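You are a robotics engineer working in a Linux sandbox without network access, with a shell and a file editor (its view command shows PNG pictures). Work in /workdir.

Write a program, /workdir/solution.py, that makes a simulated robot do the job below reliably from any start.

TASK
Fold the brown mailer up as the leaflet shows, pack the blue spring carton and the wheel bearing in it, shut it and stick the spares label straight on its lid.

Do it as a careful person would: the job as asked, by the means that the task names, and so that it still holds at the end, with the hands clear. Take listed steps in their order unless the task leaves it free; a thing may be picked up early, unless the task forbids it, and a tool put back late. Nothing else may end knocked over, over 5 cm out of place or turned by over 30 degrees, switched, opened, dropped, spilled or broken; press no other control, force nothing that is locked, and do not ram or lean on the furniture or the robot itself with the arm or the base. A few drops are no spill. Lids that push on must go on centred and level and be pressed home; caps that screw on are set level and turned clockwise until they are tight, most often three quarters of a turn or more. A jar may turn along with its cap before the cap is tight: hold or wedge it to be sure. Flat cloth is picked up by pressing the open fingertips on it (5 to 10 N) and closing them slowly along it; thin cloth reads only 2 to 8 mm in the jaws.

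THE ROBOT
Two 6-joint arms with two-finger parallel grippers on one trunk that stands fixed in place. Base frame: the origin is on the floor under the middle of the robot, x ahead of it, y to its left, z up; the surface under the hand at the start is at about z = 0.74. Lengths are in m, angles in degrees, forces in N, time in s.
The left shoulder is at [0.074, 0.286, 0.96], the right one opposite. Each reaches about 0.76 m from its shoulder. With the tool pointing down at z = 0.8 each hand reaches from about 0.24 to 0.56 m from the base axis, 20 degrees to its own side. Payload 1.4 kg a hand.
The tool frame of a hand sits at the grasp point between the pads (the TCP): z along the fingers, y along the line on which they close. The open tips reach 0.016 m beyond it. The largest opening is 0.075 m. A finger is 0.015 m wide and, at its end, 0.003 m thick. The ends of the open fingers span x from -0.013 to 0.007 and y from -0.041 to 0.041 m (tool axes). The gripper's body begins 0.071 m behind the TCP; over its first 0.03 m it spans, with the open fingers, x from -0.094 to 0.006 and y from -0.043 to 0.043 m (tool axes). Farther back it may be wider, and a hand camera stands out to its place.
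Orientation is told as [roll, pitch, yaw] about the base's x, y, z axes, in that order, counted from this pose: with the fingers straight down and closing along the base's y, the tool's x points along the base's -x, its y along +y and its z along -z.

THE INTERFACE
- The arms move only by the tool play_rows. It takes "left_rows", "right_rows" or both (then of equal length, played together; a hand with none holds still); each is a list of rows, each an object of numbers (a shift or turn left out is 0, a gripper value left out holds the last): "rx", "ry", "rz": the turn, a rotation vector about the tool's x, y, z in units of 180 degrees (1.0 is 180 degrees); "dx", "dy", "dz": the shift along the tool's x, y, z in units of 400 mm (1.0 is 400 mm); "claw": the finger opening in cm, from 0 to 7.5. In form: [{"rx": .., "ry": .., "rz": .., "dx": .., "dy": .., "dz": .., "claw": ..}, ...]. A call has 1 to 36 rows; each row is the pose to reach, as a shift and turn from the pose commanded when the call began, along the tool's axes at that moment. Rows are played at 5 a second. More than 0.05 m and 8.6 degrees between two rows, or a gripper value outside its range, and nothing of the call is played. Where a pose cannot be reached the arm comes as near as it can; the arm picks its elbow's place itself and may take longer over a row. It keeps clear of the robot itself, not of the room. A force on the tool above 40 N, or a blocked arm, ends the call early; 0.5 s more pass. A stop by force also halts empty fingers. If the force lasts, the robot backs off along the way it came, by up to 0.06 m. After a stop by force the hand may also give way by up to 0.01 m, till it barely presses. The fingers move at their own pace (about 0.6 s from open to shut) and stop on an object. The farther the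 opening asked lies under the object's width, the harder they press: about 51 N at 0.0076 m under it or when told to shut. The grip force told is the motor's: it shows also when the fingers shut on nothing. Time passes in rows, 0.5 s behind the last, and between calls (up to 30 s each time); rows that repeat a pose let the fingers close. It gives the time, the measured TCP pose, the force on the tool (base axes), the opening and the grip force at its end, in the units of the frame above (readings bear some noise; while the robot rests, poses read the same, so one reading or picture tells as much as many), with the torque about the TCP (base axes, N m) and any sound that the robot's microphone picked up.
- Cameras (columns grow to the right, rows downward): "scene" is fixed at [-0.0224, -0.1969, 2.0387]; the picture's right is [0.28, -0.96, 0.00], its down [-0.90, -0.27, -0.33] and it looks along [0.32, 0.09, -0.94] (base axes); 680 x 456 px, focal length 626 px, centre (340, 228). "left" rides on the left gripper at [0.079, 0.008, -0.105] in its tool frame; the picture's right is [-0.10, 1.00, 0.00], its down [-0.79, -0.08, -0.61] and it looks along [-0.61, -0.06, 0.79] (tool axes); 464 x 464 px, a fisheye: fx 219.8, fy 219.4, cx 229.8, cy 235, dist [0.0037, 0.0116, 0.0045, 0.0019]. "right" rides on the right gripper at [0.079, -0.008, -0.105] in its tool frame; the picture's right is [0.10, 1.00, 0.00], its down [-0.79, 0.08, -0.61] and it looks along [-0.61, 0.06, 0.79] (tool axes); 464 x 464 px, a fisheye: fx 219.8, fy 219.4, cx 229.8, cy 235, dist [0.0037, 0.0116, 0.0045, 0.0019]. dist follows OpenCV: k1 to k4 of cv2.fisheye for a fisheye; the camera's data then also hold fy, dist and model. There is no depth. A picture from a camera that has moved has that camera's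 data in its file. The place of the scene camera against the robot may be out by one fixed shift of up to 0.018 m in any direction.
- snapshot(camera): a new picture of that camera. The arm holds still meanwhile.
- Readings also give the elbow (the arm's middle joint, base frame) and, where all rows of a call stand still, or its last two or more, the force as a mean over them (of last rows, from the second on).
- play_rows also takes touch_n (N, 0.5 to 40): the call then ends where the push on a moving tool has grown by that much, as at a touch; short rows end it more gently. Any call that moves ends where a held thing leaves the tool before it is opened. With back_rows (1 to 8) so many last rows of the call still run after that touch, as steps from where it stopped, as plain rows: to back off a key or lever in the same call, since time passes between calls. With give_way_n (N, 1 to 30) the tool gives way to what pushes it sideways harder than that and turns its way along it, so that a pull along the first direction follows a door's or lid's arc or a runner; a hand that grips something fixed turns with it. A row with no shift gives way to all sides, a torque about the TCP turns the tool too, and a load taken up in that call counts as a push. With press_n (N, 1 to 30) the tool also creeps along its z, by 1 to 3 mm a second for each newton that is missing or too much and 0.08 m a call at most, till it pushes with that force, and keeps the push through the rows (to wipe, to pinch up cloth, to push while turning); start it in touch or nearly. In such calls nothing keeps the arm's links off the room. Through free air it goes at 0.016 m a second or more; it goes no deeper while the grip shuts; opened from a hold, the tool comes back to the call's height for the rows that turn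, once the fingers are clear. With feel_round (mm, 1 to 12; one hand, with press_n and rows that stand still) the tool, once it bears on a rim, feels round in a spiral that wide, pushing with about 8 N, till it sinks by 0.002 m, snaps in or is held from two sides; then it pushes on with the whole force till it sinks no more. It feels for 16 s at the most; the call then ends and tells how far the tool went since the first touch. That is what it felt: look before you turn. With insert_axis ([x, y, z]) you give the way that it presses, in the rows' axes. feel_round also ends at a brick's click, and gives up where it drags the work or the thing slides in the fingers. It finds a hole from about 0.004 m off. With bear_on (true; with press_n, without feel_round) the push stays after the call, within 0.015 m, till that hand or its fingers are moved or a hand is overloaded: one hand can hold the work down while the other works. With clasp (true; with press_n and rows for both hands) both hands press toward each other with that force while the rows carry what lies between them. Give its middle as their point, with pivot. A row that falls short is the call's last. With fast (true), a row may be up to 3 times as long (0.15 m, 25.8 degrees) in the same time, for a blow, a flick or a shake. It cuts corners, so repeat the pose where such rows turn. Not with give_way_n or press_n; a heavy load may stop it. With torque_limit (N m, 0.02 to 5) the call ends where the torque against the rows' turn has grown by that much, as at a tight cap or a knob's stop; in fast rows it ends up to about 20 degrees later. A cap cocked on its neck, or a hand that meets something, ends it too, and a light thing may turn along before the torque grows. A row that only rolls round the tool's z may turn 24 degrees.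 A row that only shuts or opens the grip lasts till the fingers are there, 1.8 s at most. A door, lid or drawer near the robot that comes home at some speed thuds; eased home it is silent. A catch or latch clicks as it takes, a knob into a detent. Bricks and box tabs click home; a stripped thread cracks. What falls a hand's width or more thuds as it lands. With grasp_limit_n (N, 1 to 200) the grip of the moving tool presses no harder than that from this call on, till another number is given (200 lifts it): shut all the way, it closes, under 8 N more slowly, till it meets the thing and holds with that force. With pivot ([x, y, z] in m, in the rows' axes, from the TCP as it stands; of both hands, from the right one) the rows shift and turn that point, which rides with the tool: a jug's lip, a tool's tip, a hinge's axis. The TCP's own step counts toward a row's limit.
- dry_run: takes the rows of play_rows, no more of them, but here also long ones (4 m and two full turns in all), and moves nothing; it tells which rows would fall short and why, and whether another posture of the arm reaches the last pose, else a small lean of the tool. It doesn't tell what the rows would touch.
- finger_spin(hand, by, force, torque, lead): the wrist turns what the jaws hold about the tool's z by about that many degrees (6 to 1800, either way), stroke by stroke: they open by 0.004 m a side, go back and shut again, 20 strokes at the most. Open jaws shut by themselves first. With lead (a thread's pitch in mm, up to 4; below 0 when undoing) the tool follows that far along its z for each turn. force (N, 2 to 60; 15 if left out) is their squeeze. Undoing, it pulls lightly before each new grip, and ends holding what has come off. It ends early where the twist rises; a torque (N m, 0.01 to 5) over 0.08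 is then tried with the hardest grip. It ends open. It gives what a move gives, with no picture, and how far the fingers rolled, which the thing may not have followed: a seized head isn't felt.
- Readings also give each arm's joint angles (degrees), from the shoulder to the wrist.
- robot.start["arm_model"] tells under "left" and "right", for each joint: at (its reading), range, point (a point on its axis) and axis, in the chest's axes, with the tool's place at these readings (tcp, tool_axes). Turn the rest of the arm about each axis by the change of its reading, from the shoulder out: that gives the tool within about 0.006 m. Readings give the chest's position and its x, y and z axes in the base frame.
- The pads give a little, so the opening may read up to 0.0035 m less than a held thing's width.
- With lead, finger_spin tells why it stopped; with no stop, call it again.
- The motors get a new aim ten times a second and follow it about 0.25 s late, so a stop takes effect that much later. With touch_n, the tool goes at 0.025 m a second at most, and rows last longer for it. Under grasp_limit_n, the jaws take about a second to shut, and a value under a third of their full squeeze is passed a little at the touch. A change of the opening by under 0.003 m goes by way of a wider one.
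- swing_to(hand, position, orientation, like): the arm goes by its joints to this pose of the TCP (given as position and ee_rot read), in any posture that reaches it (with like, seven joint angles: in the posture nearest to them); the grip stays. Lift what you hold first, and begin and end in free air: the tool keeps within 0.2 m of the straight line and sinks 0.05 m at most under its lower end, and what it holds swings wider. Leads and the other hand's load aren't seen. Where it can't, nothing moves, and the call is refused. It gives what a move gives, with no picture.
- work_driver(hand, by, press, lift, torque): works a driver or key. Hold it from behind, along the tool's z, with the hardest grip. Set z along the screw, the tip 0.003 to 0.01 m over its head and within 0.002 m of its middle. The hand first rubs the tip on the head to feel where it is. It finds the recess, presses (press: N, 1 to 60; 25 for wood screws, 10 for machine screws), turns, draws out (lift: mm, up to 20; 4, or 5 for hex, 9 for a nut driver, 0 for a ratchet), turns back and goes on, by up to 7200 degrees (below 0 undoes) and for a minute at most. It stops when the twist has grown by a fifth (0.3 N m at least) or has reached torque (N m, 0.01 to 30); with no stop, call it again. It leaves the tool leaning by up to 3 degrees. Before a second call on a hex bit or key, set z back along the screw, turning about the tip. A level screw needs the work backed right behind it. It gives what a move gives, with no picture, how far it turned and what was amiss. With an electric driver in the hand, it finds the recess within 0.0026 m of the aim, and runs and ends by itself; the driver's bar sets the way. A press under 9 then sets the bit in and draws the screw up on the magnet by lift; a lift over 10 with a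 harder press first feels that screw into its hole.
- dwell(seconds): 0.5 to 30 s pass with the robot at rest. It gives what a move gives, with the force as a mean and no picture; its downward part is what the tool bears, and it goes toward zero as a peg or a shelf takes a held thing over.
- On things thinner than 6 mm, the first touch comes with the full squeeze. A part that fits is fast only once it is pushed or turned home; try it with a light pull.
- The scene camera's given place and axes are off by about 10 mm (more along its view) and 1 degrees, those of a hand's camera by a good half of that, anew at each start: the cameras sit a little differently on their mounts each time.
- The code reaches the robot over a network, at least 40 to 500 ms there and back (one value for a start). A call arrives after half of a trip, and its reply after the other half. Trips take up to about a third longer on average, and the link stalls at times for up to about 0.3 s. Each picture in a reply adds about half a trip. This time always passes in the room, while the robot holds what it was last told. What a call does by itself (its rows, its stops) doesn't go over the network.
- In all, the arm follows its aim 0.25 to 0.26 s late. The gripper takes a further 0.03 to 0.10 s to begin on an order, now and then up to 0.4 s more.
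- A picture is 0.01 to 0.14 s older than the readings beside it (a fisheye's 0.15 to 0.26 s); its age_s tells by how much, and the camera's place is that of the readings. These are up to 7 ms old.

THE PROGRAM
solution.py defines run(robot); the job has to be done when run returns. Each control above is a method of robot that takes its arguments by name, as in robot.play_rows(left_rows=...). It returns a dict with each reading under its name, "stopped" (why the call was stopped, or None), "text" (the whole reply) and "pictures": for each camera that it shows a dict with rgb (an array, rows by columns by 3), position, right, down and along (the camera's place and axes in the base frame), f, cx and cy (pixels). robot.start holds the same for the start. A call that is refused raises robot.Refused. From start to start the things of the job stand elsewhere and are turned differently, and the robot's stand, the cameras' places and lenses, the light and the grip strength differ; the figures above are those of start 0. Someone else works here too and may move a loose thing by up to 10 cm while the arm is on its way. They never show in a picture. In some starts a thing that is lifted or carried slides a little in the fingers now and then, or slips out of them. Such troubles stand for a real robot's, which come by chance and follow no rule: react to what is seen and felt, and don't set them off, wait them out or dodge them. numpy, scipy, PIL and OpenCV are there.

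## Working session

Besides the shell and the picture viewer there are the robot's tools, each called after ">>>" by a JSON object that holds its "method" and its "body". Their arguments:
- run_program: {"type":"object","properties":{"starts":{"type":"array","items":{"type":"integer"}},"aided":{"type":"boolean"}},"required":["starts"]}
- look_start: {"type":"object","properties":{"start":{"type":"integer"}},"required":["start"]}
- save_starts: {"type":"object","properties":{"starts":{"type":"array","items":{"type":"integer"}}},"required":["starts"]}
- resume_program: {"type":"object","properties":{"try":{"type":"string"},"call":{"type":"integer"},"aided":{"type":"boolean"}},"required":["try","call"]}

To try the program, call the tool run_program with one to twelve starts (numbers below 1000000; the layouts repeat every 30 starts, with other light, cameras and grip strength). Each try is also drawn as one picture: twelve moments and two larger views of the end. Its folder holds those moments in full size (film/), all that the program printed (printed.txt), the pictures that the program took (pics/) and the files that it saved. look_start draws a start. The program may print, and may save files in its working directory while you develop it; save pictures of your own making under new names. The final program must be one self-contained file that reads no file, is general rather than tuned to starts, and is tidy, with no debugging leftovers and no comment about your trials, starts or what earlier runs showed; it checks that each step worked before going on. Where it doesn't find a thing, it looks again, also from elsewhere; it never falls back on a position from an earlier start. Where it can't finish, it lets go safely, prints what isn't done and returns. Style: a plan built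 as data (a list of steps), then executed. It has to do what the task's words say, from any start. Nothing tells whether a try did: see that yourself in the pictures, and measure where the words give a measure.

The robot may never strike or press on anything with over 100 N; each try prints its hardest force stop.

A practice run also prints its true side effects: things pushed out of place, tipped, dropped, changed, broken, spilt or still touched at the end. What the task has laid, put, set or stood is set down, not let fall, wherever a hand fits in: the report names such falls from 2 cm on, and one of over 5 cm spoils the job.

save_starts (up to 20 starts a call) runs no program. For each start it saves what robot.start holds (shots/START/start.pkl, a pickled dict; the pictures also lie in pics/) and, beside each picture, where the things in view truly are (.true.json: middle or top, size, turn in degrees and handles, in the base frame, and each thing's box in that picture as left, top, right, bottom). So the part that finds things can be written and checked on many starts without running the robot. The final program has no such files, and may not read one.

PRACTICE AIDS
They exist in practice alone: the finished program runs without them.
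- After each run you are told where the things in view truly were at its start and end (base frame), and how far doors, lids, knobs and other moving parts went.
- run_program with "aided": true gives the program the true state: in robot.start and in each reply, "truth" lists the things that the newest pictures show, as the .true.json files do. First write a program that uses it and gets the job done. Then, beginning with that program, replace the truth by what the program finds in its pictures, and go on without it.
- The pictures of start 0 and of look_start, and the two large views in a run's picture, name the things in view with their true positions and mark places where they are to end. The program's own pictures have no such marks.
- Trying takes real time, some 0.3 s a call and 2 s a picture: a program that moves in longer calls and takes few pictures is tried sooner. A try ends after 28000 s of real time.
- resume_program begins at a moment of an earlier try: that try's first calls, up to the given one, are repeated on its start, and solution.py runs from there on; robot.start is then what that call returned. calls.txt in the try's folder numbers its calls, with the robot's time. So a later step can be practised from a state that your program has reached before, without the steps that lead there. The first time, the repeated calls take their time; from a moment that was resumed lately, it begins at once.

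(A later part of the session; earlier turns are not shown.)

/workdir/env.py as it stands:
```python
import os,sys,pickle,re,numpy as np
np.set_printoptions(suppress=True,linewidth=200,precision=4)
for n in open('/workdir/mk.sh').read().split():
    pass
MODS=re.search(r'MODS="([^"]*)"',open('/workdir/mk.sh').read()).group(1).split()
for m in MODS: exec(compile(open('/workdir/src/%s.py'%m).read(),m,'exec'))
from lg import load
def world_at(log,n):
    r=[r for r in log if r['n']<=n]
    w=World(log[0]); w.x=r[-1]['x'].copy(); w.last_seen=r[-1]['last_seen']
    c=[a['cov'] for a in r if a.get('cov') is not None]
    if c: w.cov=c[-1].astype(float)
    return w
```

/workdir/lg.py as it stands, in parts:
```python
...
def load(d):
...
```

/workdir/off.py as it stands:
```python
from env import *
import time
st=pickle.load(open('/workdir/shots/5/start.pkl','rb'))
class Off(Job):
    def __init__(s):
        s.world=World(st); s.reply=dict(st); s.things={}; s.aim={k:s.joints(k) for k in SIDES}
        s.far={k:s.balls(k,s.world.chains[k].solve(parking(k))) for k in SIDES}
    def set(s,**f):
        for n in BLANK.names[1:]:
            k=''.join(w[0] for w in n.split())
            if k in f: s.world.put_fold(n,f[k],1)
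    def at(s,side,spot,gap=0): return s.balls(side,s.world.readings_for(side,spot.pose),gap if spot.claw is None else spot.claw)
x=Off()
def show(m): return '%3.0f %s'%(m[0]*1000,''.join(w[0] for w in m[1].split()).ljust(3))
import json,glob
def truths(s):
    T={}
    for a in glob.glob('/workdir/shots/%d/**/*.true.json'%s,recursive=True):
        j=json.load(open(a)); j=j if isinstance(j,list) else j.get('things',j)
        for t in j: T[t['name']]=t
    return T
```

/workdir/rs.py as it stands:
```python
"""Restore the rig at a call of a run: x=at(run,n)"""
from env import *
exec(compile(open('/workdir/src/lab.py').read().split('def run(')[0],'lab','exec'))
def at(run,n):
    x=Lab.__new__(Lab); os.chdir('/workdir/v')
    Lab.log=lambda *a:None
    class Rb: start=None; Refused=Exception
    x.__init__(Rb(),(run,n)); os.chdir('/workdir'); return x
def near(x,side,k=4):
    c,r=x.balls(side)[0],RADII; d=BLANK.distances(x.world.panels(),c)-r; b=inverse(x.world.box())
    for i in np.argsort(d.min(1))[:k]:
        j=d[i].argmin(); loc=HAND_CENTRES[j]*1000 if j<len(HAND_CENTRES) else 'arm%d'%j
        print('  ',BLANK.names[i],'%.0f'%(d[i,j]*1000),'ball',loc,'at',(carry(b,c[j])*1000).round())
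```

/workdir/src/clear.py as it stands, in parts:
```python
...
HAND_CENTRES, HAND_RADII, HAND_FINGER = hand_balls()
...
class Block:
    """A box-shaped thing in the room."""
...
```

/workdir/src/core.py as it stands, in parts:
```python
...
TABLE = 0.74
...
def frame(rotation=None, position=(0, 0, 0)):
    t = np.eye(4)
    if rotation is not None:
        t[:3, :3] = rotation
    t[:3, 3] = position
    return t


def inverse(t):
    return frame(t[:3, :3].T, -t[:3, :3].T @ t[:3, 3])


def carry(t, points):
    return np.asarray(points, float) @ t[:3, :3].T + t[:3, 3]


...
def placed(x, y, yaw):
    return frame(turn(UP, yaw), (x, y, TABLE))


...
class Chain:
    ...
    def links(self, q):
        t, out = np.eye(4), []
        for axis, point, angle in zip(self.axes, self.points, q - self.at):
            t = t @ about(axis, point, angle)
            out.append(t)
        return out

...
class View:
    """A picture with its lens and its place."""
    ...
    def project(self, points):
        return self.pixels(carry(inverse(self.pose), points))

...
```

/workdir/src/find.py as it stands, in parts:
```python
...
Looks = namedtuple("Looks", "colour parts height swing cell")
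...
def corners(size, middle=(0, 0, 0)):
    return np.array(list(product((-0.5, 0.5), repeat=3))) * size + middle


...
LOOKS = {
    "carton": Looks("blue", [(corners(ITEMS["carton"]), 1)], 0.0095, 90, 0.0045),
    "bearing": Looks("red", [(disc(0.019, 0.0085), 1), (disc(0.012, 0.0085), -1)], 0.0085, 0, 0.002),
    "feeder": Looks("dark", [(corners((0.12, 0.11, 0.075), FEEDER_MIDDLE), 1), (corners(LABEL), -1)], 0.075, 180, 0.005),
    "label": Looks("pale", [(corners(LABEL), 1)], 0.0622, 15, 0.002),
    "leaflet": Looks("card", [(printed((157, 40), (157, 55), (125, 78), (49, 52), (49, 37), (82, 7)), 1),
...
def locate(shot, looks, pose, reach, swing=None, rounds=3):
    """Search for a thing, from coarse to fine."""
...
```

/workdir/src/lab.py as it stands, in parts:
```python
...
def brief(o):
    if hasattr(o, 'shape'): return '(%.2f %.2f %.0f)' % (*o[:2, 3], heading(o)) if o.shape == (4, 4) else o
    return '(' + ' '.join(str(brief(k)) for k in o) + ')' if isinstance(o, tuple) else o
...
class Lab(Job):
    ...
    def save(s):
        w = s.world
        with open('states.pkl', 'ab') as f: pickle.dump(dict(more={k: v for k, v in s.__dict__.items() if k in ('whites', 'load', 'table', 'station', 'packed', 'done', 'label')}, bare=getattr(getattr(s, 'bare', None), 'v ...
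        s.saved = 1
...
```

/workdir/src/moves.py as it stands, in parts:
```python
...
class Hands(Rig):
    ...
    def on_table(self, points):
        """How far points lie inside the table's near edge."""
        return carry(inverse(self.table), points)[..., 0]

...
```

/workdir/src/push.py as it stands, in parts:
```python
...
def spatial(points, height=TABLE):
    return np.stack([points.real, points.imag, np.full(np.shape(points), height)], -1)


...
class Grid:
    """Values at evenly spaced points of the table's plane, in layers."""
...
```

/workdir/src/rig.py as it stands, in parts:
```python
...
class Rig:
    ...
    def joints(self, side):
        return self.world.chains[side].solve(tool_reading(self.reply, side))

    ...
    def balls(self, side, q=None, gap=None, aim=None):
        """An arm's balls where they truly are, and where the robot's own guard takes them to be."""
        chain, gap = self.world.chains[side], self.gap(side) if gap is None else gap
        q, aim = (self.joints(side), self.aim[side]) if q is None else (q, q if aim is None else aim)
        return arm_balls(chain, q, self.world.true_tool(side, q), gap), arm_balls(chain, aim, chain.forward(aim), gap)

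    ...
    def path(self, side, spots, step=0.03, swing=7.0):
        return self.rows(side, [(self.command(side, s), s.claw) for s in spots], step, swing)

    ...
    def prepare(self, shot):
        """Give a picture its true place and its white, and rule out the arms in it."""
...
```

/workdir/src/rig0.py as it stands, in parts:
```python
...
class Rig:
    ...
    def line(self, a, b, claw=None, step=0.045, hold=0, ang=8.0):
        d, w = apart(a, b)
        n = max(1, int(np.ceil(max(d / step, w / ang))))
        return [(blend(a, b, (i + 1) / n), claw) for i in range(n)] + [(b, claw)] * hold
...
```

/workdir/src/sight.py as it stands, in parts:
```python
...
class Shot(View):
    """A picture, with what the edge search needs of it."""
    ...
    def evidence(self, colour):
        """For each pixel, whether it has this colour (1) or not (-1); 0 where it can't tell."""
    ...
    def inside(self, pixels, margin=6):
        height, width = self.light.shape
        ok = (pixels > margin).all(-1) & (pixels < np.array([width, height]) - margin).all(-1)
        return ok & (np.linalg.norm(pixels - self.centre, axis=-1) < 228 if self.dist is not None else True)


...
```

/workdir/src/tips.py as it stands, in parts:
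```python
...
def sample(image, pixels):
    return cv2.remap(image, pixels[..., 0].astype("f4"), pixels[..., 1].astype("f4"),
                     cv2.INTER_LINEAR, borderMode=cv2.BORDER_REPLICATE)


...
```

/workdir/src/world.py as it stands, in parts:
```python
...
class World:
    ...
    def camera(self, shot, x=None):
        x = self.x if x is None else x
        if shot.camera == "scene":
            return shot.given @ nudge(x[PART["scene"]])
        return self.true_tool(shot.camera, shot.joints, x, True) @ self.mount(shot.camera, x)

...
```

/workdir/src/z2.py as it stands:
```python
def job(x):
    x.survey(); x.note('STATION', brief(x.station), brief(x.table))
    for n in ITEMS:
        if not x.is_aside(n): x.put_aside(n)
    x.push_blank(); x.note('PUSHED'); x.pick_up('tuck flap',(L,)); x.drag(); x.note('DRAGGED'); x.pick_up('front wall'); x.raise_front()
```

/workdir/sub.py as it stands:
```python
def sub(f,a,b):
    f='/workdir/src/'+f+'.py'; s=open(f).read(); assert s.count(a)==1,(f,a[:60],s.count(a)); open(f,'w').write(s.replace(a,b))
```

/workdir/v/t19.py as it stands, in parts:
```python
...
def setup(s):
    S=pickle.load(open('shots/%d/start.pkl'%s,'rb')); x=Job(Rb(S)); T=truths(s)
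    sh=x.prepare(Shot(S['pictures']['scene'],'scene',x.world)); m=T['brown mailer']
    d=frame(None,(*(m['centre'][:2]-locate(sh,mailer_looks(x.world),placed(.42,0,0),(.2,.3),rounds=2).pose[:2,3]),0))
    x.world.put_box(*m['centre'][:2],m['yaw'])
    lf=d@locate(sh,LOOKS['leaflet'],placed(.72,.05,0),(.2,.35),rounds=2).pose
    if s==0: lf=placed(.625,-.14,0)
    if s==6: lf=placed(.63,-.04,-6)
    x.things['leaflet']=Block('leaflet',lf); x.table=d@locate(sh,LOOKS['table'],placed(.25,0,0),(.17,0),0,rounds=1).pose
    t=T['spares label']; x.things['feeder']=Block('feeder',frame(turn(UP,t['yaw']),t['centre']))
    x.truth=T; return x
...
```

```bash
cd /workdir && cat > v/t22.py <<'E'
import sys; sys.path.insert(0,'/workdir')
from rs import *
x=at('041_start0',94)
c=x.balls('left')[0]; print(c[-8:].round(3), c[len(HAND_RADII)-7:len(HAND_RADII)].round(3))
ch=x.world.chains['left']; q=x.joints('left'); print([carry(t,p).round(3) for t,p in zip(ch.links(q),ch.points)])
E
python v/t22.py; ls runs/041_start0/pics | tail -4; python - <<'E'
import cv2,glob,numpy as np
s=cv2.imread(sorted(glob.glob('runs/041_start0/pics/*scene.png'))[-1])[:300,:300]
a=cv2.imread('runs/041_start0/film/11_221s.png'); a=cv2.resize(a,None,fx=750/a.shape[0],fy=750/a.shape[0])
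cv2.imwrite('v/a.png',np.hstack([cv2.resize(s,None,fx=2.5,fy=2.5),a]))
E
```

```text
[[0.496 0.594 0.907]
 [0.508 0.59  0.948]
 [0.495 0.57  1.002]
 [0.453 0.544 1.013]
 [0.411 0.518 1.024]
 [0.369 0.492 1.035]
 [0.327 0.466 1.046]
 [0.286 0.44  1.057]] [[0.464 0.528 0.899]
 [0.459 0.55  0.916]
 [0.455 0.57  0.931]
 [0.404 0.535 0.897]
 [0.38  0.528 0.889]
 [0.36  0.522 0.881]
 [0.337 0.516 0.874]]
[array([0.06 , 0.3  , 0.919]), array([0.077, 0.311, 0.96 ]), array([0.286, 0.44 , 1.057]), array([0.495, 0.57 , 1.002]), array([0.502, 0.575, 0.919]), array([0.478, 0.529, 0.912])]
119_left.json
119_left.png
121_scene.json
121_scene.png
```

View /workdir/v/a.png

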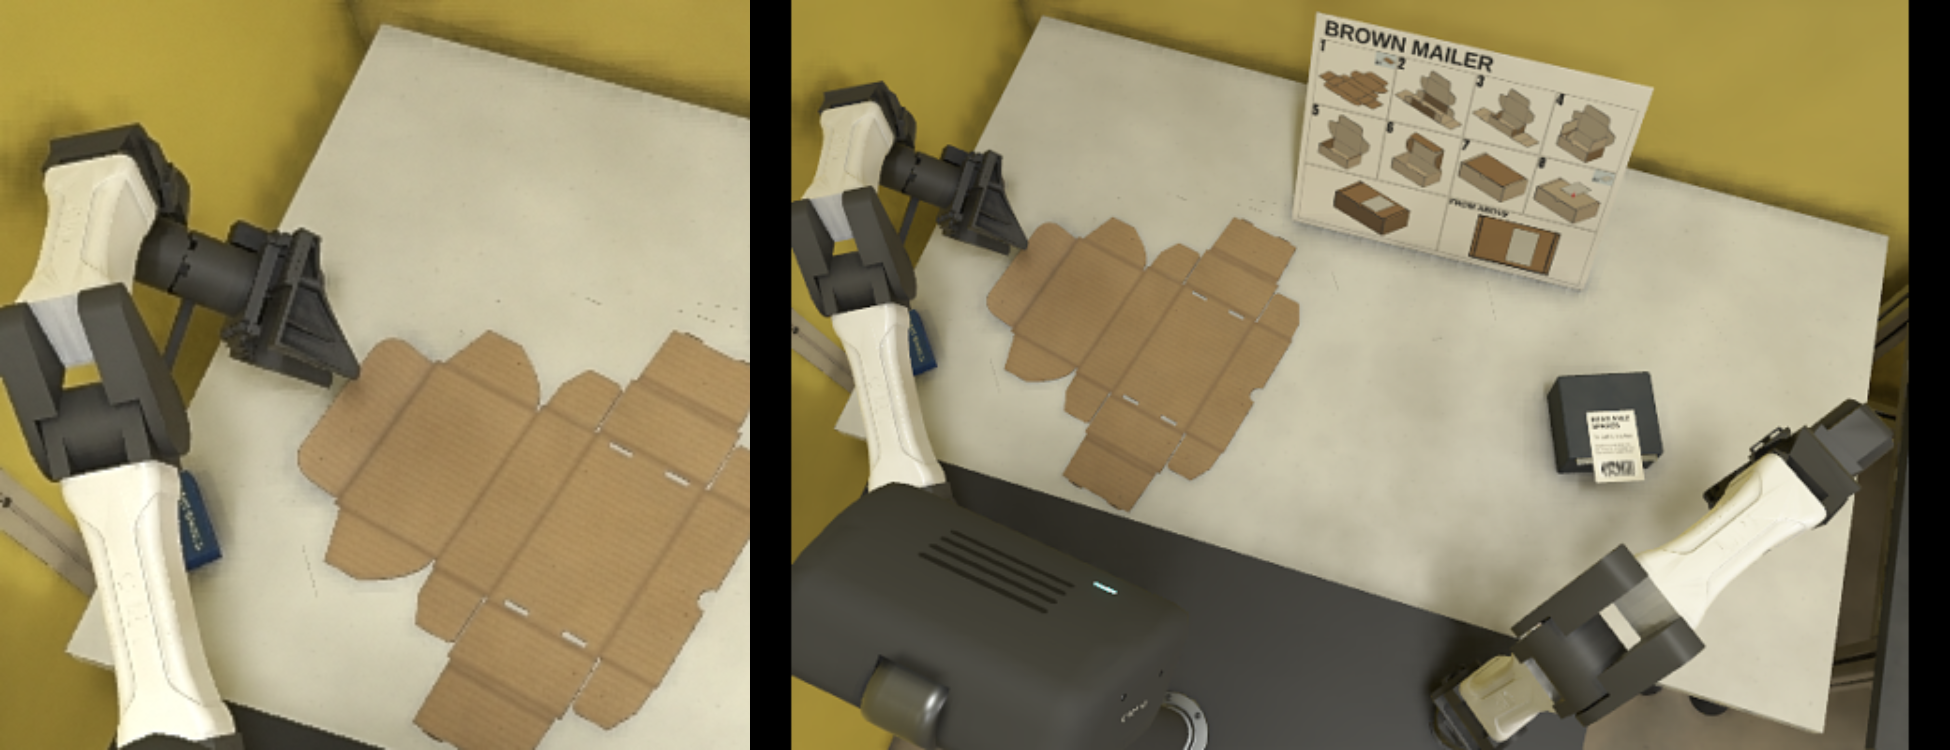

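```bash
cd /workdir && cat > v/t23.py <<'E'
import sys; sys.path.insert(0,'/workdir')
from off import *
ims=[]
for s in range(30):
    S=pickle.load(open('shots/%d/start.pkl'%s,'rb')); v=View(S['pictures']['scene'])
    y,x=np.meshgrid(np.arange(0.95,-0.95,-0.005),np.arange(1.15,0.1,-0.005))
    im=sample(v.rgb,v.project(np.stack([x,y,0*x+TABLE],-1))).copy()
    for yy in (-.6,.6): cv2.line(im,(int((0.95-yy)/.005),0),(int((0.95-yy)/.005),300),(255,0,0),1)
    cv2.putText(im,str(s),(3,14),0,.5,(255,0,0),1); ims.append(im[...,::-1])
cv2.imwrite('v/a.png',np.vstack([np.hstack(ims[i:i+5]) for i in range(0,30,5)]))
E
python v/t23.py
```

```text
(no output)
```

View /workdir/v/a.png

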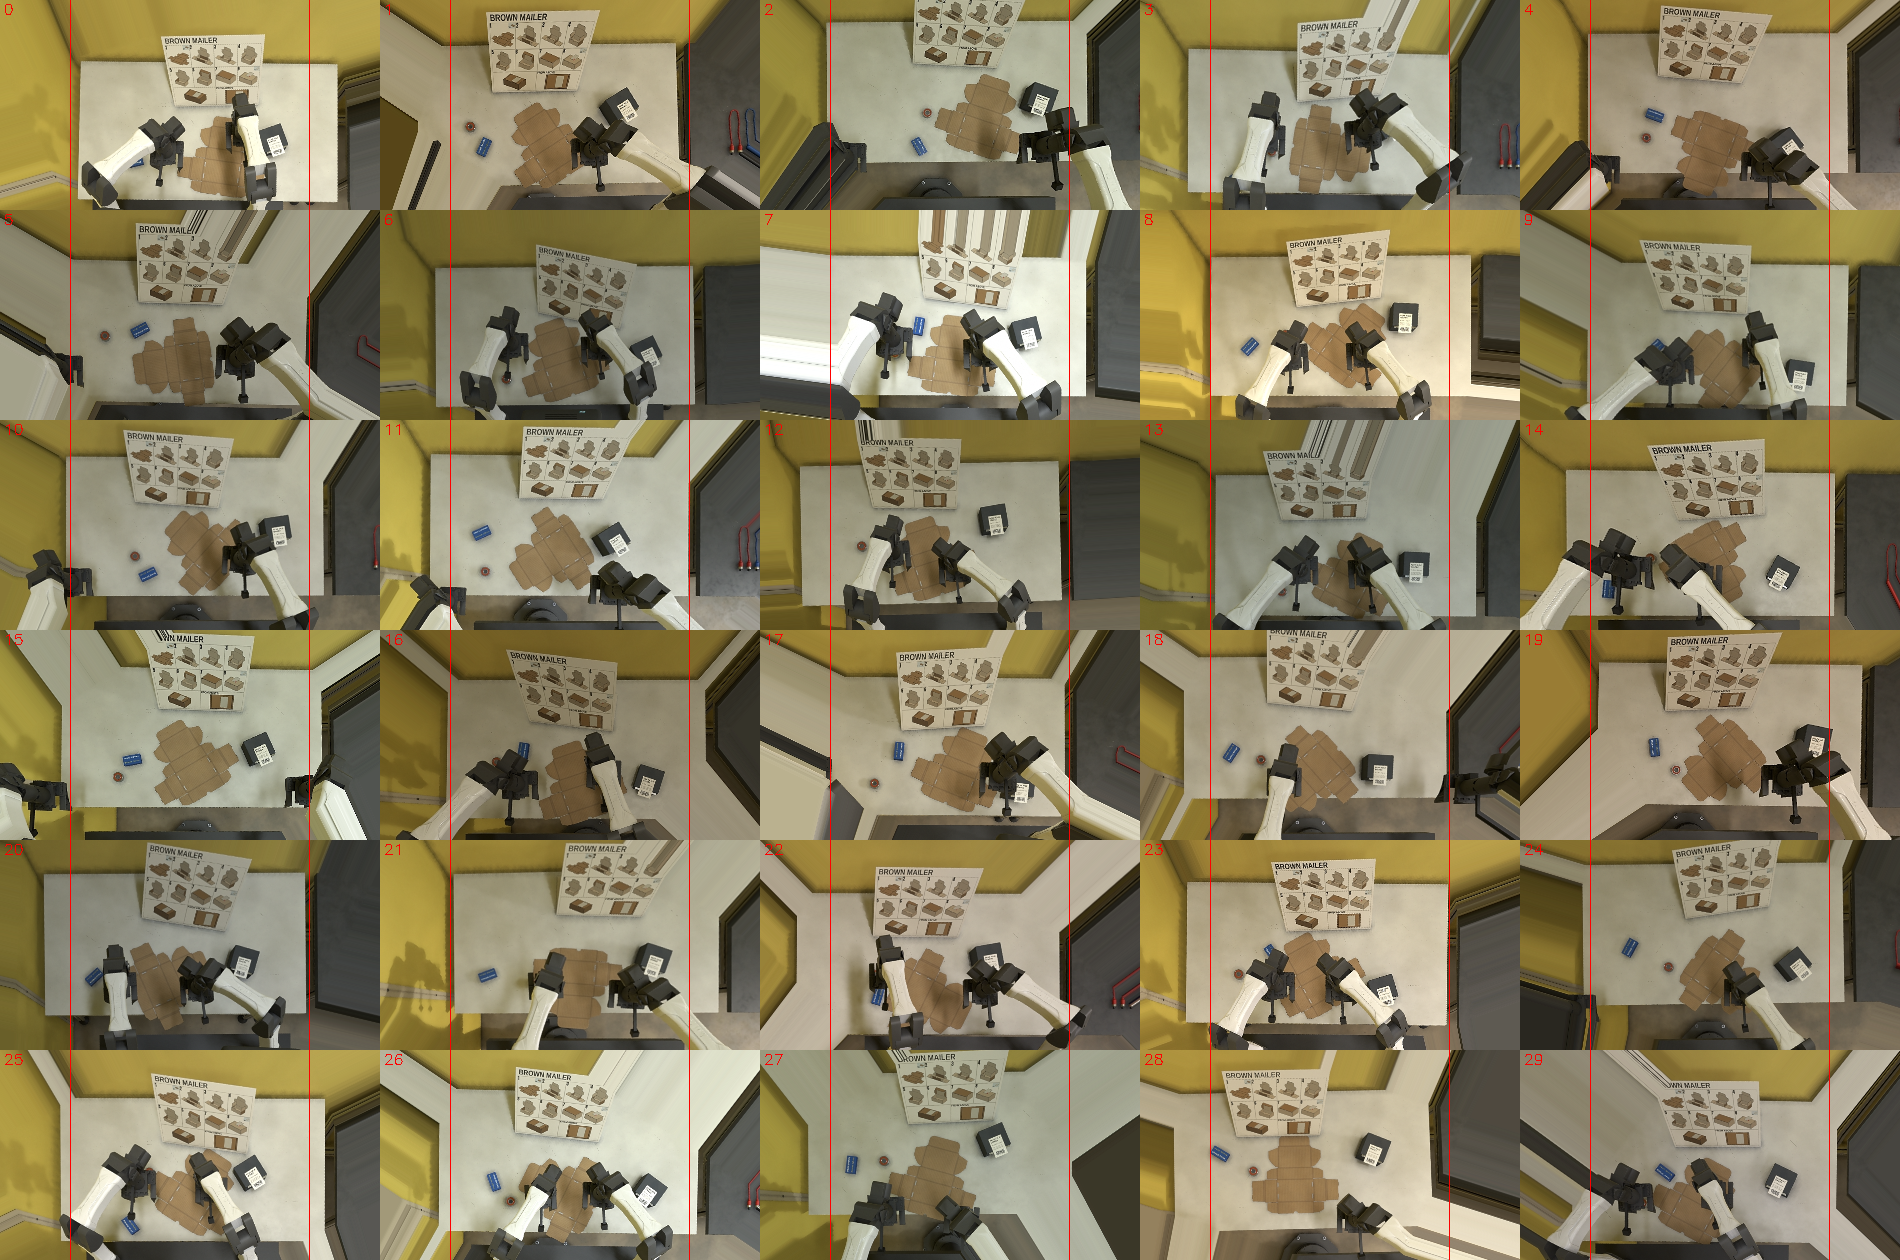

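```bash
cd /workdir && python - <<'E'
import cv2,numpy as np
a=[cv2.imread(f'runs/041_start{s}/pics/{n}.png') for s in (0,3) for n in ('019_left','020_right')]
b=[cv2.imread(f'shots/{s}/pics/000_{n}.png') if __import__('os').path.exists(f'shots/{s}/pics/000_{n}.png') else None for s,n in ((15,'left'),(15,'right'),(18,'right'),(12,'right'))]
print([x is not None for x in a+b])
import glob; print(glob.glob('shots/15/**',recursive=True))
cv2.imwrite('v/a.png',np.vstack([np.hstack(a),np.hstack(b)]) if b[0] is not None else np.hstack(a))
E
```

```text
[True, True, True, True, True, True, True, True]
['shots/15/', 'shots/15/start.pkl', 'shots/15/pics', 'shots/15/pics/000_scene.png', 'shots/15/pics/000_left.json', 'shots/15/pics/000_left.png', 'shots/15/pics/000_scene.json', 'shots/15/pics/000_scene.true.json', 'shots/15/pics/000_right.true.json', 'shots/15/pics/000_right.png', 'shots/15/pics/000_left.true.json', 'shots/15/pics/000_right.json']
```

View /workdir/v/a.png

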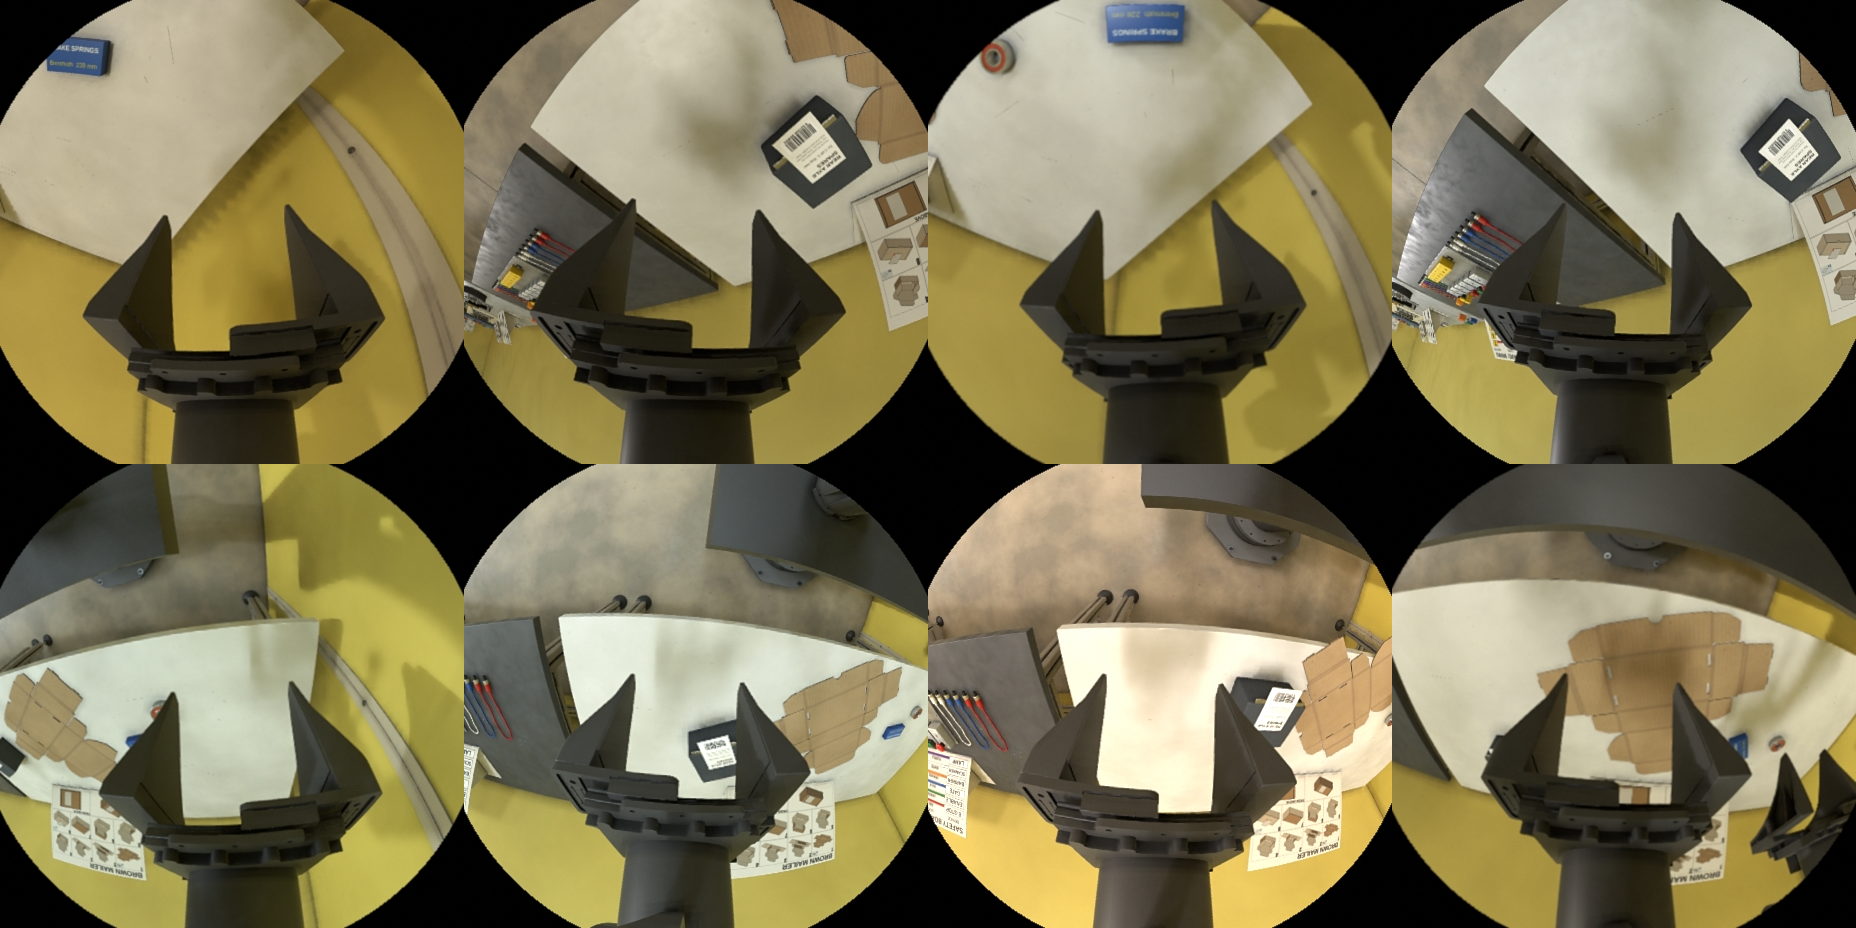

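```bash
cd /workdir && cat > v/t24.py <<'E'
import sys; sys.path.insert(0,'/workdir')
from rs import *
def shot(run,n):
    x=at(run,n-1); d=[d for d in load(run) if d['n']==n][0]; cam=list(d['pictures'])[0]
    y=at(run,n); sh=Shot(d['pictures'][cam],cam,y.world); return y,y.prepare(sh)
if __name__=='__main__':
  ims=[]
  for run in ('041_start3','041_start11','041_start0','041_start9'):
    x,sh=shot(run,18); f=locate(sh,LOOKS['carton'],x.things['carton'].pose,.13); print(run,f.score,f.agreement,brief(f.pose),brief(x.things['carton'].pose),sh.white)
    ims.append((sh.evidence('blue')*127+128).astype('u1'))
    x,sh=shot(run,15); x=at(run,17); sh.pose=x.world.camera(sh)
    f=locate(sh,LOOKS['table']._replace(parts=[(p*(1,.3,1),w) for p,w in LOOKS['table'].parts]),placed(.42,.64,-90),(0,.13),0,1); print('  edge',f.pose[1,3],f.score,f.agreement)
    f=locate(sh,LOOKS['table'],placed(.55,.64,-90),(0,.13),0,1); print('  edge',f.pose[1,3],f.score,f.agreement)
  cv2.imwrite('v/a.png',np.hstack(ims))
E
python v/t24.py
```

```text
041_start3 0.7145129 0.77483696 (0.25 0.42 -57) (0.25 0.43 -57) [189.1858 184.8063 163.9109]
  edge 0.672 0.5945564 0.6401594
  edge 0.672 0.4887122 0.686844
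041_start11 0.68595594 0.754739 (0.59 0.42 -63) (0.59 0.42 -65) [254.6318 254.4037 234.1832]
  edge 0.68 0.10364585 0.14580695
  edge 0.68 0.09964664 0.1714783Traceback (most recent call last):
  File "/workdir/v/t24.py", line 9, in <module>
    x,sh=shot(run,18); f=locate(sh,LOOKS['carton'],x.things['carton'].pose,.13); print(run,f.score,f.agreement,brief(f.pose),brief(x.things['carton'].pose),sh.white)
                                                   ~~~~~~~~^^^^^^^^^^
KeyError: 'carton'
```

View /workdir/v/a.png

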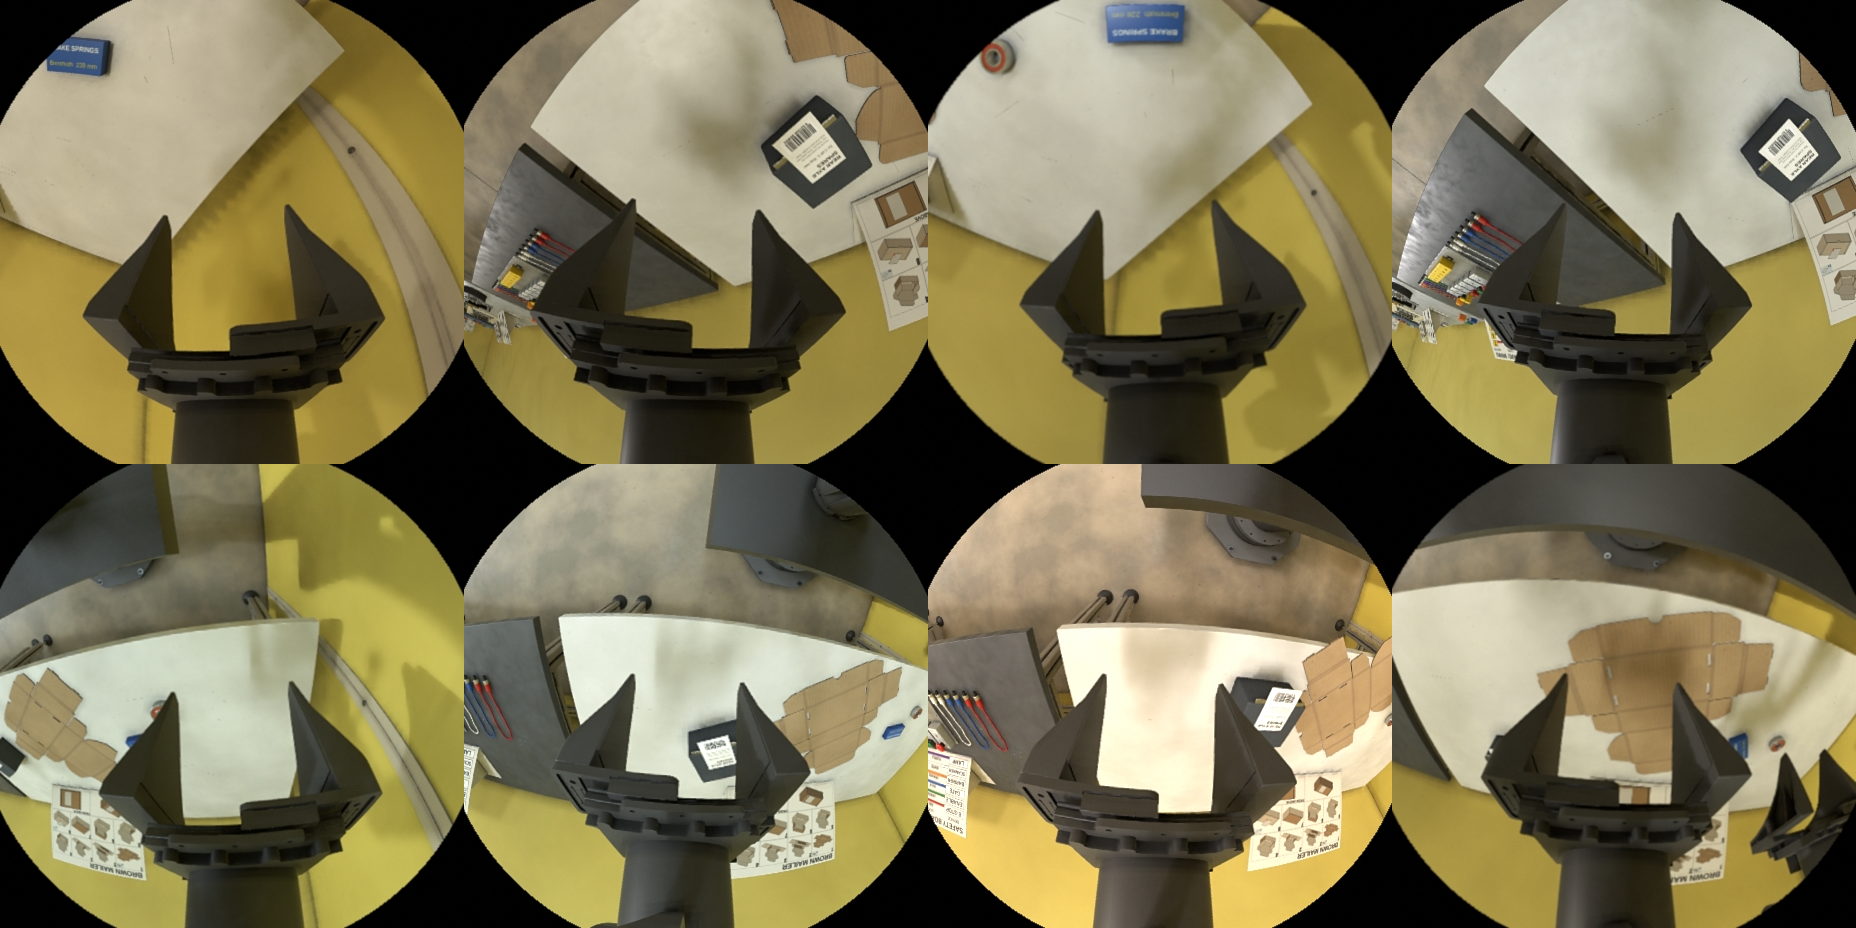

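```bash
cd /workdir && python - <<'E'
from sub import sub
sub('sight','''            value = np.minimum((0.06 - redness) / 0.03, (light - 0.4) / 0.1)
            lit = 1 - np.clip(self.evidence("card"), 0, 1) * 0.5
''','''            value, lit = np.minimum.reduce([(0.06 - redness) / 0.03, (light - 0.4) / 0.1, (0.3 - green + blue) / 0.1]), 1
''')
sub('sight','''        else:
            value = (-warmth - 0.3) / 0.15 if colour == "blue" else (redness - 0.33) / 0.1
''','''        else:
            value = grey_closing((-warmth - 0.3) / 0.15, 9) if colour == "blue" else (redness - 0.33) / 0.1
''')
sub('core','gaussian_filter, map_coordinates','gaussian_filter, grey_closing, map_coordinates')
sub('find','''    "table": Looks("table", [(corners((0.04, 1.0, 0), (-0.02, 0, 0)), -1), (corners((0.04, 1.0, 0), (0.02, 0, 0)), 1),
                             (corners((0.04, 1.0, 0), (0.06, 0, 0)), 0), (corners((0.04, 1.0, 0), (-0.06, 0, 0)), 0)], 0.0, 8, 0.008),
''','')
sub('opening','''        self.table = locate(shots[0], LOOKS["table"], placed(0.25, 0, 0), (0.17, 0), 0, 1).pose
        self.bare = Grid(0.1 + 0.2j, 0.8 + 0.85j, 0.01, 1)
        for shot in shots:
            pixels = shot.project(spatial(self.bare.points))
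            self.bare.values += sample(shot.evidence("table"), pixels) * shot.inside(pixels)
''','''        self.map_table(shots)
''')
sub('opening','''    def station_margin(''','''    def map_table(self, shots):
        """Find the table's near left corner, which the room's wall stands beside."""
        x, y = np.arange(0.1, 0.8, 0.004), np.arange(-0.55, 0.85, 0.004)
        points, bare = spatial(np.add.outer(x, 1j * y)), 0
        for shot in shots:
            pixels = shot.project(points)
            bare += sample(shot.evidence("table"), pixels) * shot.inside(pixels)
        near = x[np.cumsum(np.percentile(np.sign(bare[:, y < 0.52]), 65, axis=1)).argmin()]
        left = y[np.cumsum(np.percentile(np.sign(bare[x > near]), 65, axis=0)).argmax()]
        self.things["wall"] = Block("wall", placed(near, left, 0))

    def station_margin(''')
sub('moves','''        """How far points lie inside the table's near edge."""
        return carry(inverse(self.table), points)[..., 0]''','''        """How far points lie inside the table's near and left edges."""
        return ((points - self.things["wall"].pose[:3, 3])[..., :2] * (1, -1)).min(-1)''')
sub('clear','''          "beam":''','''          "wall": ((3.0, 0.4, 3.0), frame(None, (0, 0.27, 0))),
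          "beam":''')
sub('opening','''        points = spatial(self.bare.points.ravel(), TABLE + LOOKS[name].height)
        bare = minimum_filter(gaussian_filter(self.bare.values[0], 1), 9, mode="constant").ravel() > 0.2
''','''        points = spatial(np.add.outer(np.arange(0.2, 0.75, 0.01), 1j * np.arange(0.2, 0.75, 0.01)).ravel(), TABLE + LOOKS[name].height)
''')
sub('opening','np.where(bare & (others > 0.05) & (blank > 0.05) & (self.on_table(points) > 0.04)','np.where((others > 0.05) & (blank > 0.05) & (self.on_table(points) > 0.045)')
sub('opening','"""A bare place on the table,','"""A place on the table,')
sub('core',', minimum_filter','')
sub('lab',"                if d.get('bare') is not None: s.bare = Grid(0.1 + 0.2j, 0.8 + 0.85j, 0.01, 1); s.bare.values = d['bare']\n","")
sub('lab',"bare=getattr(getattr(s, 'bare', None), 'values', None) if s.n % 10 == 0 or s.n < 20 or 'saved' not in s.__dict__ else None, ","")
E
sed -i 's/brief(x.table)/brief(x.things["wall"].pose)/' src/z2.py
cat > v/t25.py <<'E'
import sys; sys.path.insert(0,'/workdir'); sys.path.insert(0,'/workdir/v')
from rs import *
from t24 import shot
for run in ('041_start3','041_start11'):
    x,sh=shot(run,18); f=locate(sh,LOOKS['carton'],x.things['carton'].pose,.13); print(run,f.score,f.agreement,brief(f.pose),brief(x.things['carton'].pose))
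for run in ['041_start%d'%s for s in (0,3,9,11)]+['040_start%d'%s for s in (0,2,9,21,28,29)]:
    D=[d['n'] for d in load(run) if d.get('pictures') and d['what']=='snapshot' and 4<d['n']<17]; S=[]
    x=at(run,16) if run<'041' and 0 else None
    for n in D:
        try: x,sh=shot(run,n)
        except Exception as e: continue
        S.append(sh)
    for sh in S: sh.pose=x.world.camera(sh)
    x.map_table(S); print(run,len(S),x.things['wall'].pose[:2,3])
E
python v/t25.py
```

```text
041_start3 0.8357144 0.9299687 (0.25 0.42 -57) (0.25 0.43 -57)
041_start11 0.85966915 0.9067193 (0.59 0.42 -63) (0.59 0.42 -65)
041_start0 7 [0.1   0.574]
041_start3 7 [0.156 0.674]
041_start9 7 [0.168 0.61 ]
041_start11 7 [0.148 0.67 ]
040_start0 5 [0.1   0.574]
040_start2 5 [0.32  0.614]
040_start9 5 [0.168 0.606]
040_start21 5 [0.28  0.614]
040_start28 5 [0.268 0.778]
040_start29 5 [0.172 0.618]
```

```bash
cd /workdir && cat > v/t25.py <<'E'
import sys; sys.path.insert(0,'/workdir'); sys.path.insert(0,'/workdir/v')
from rs import *
from t24 import shot
rows=[]
for run in ['041_start11','040_start2','040_start28']:
    D=[d['n'] for d in load(run) if d.get('pictures') and d['what']=='snapshot' and 4<d['n']<17]; S=[]
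    for n in D:
        try: x,sh=shot(run,n)
        except Exception as e: continue
        S.append(sh)
    for sh in S: sh.pose=x.world.camera(sh)
    X, Y = np.arange(0.8, 0.1, -0.006), np.arange(0.85, -0.55, -0.006); P=spatial(np.add.outer(X,1j*Y))
    a=[sample(sh.rgb,sh.project(P))[...,::-1] for sh in S]; b=[np.repeat((sample(sh.evidence('table'),sh.project(P))*sh.inside(sh.project(P))*127+128).astype('u1')[...,None],3,-1) for sh in S]
    for l in (a,b): rows.append(np.hstack(l+[l[0]*0]*(7-len(l))))
cv2.imwrite('v/a.png',np.vstack(rows))
E
python v/t25.py
```

```text
(no output)
```

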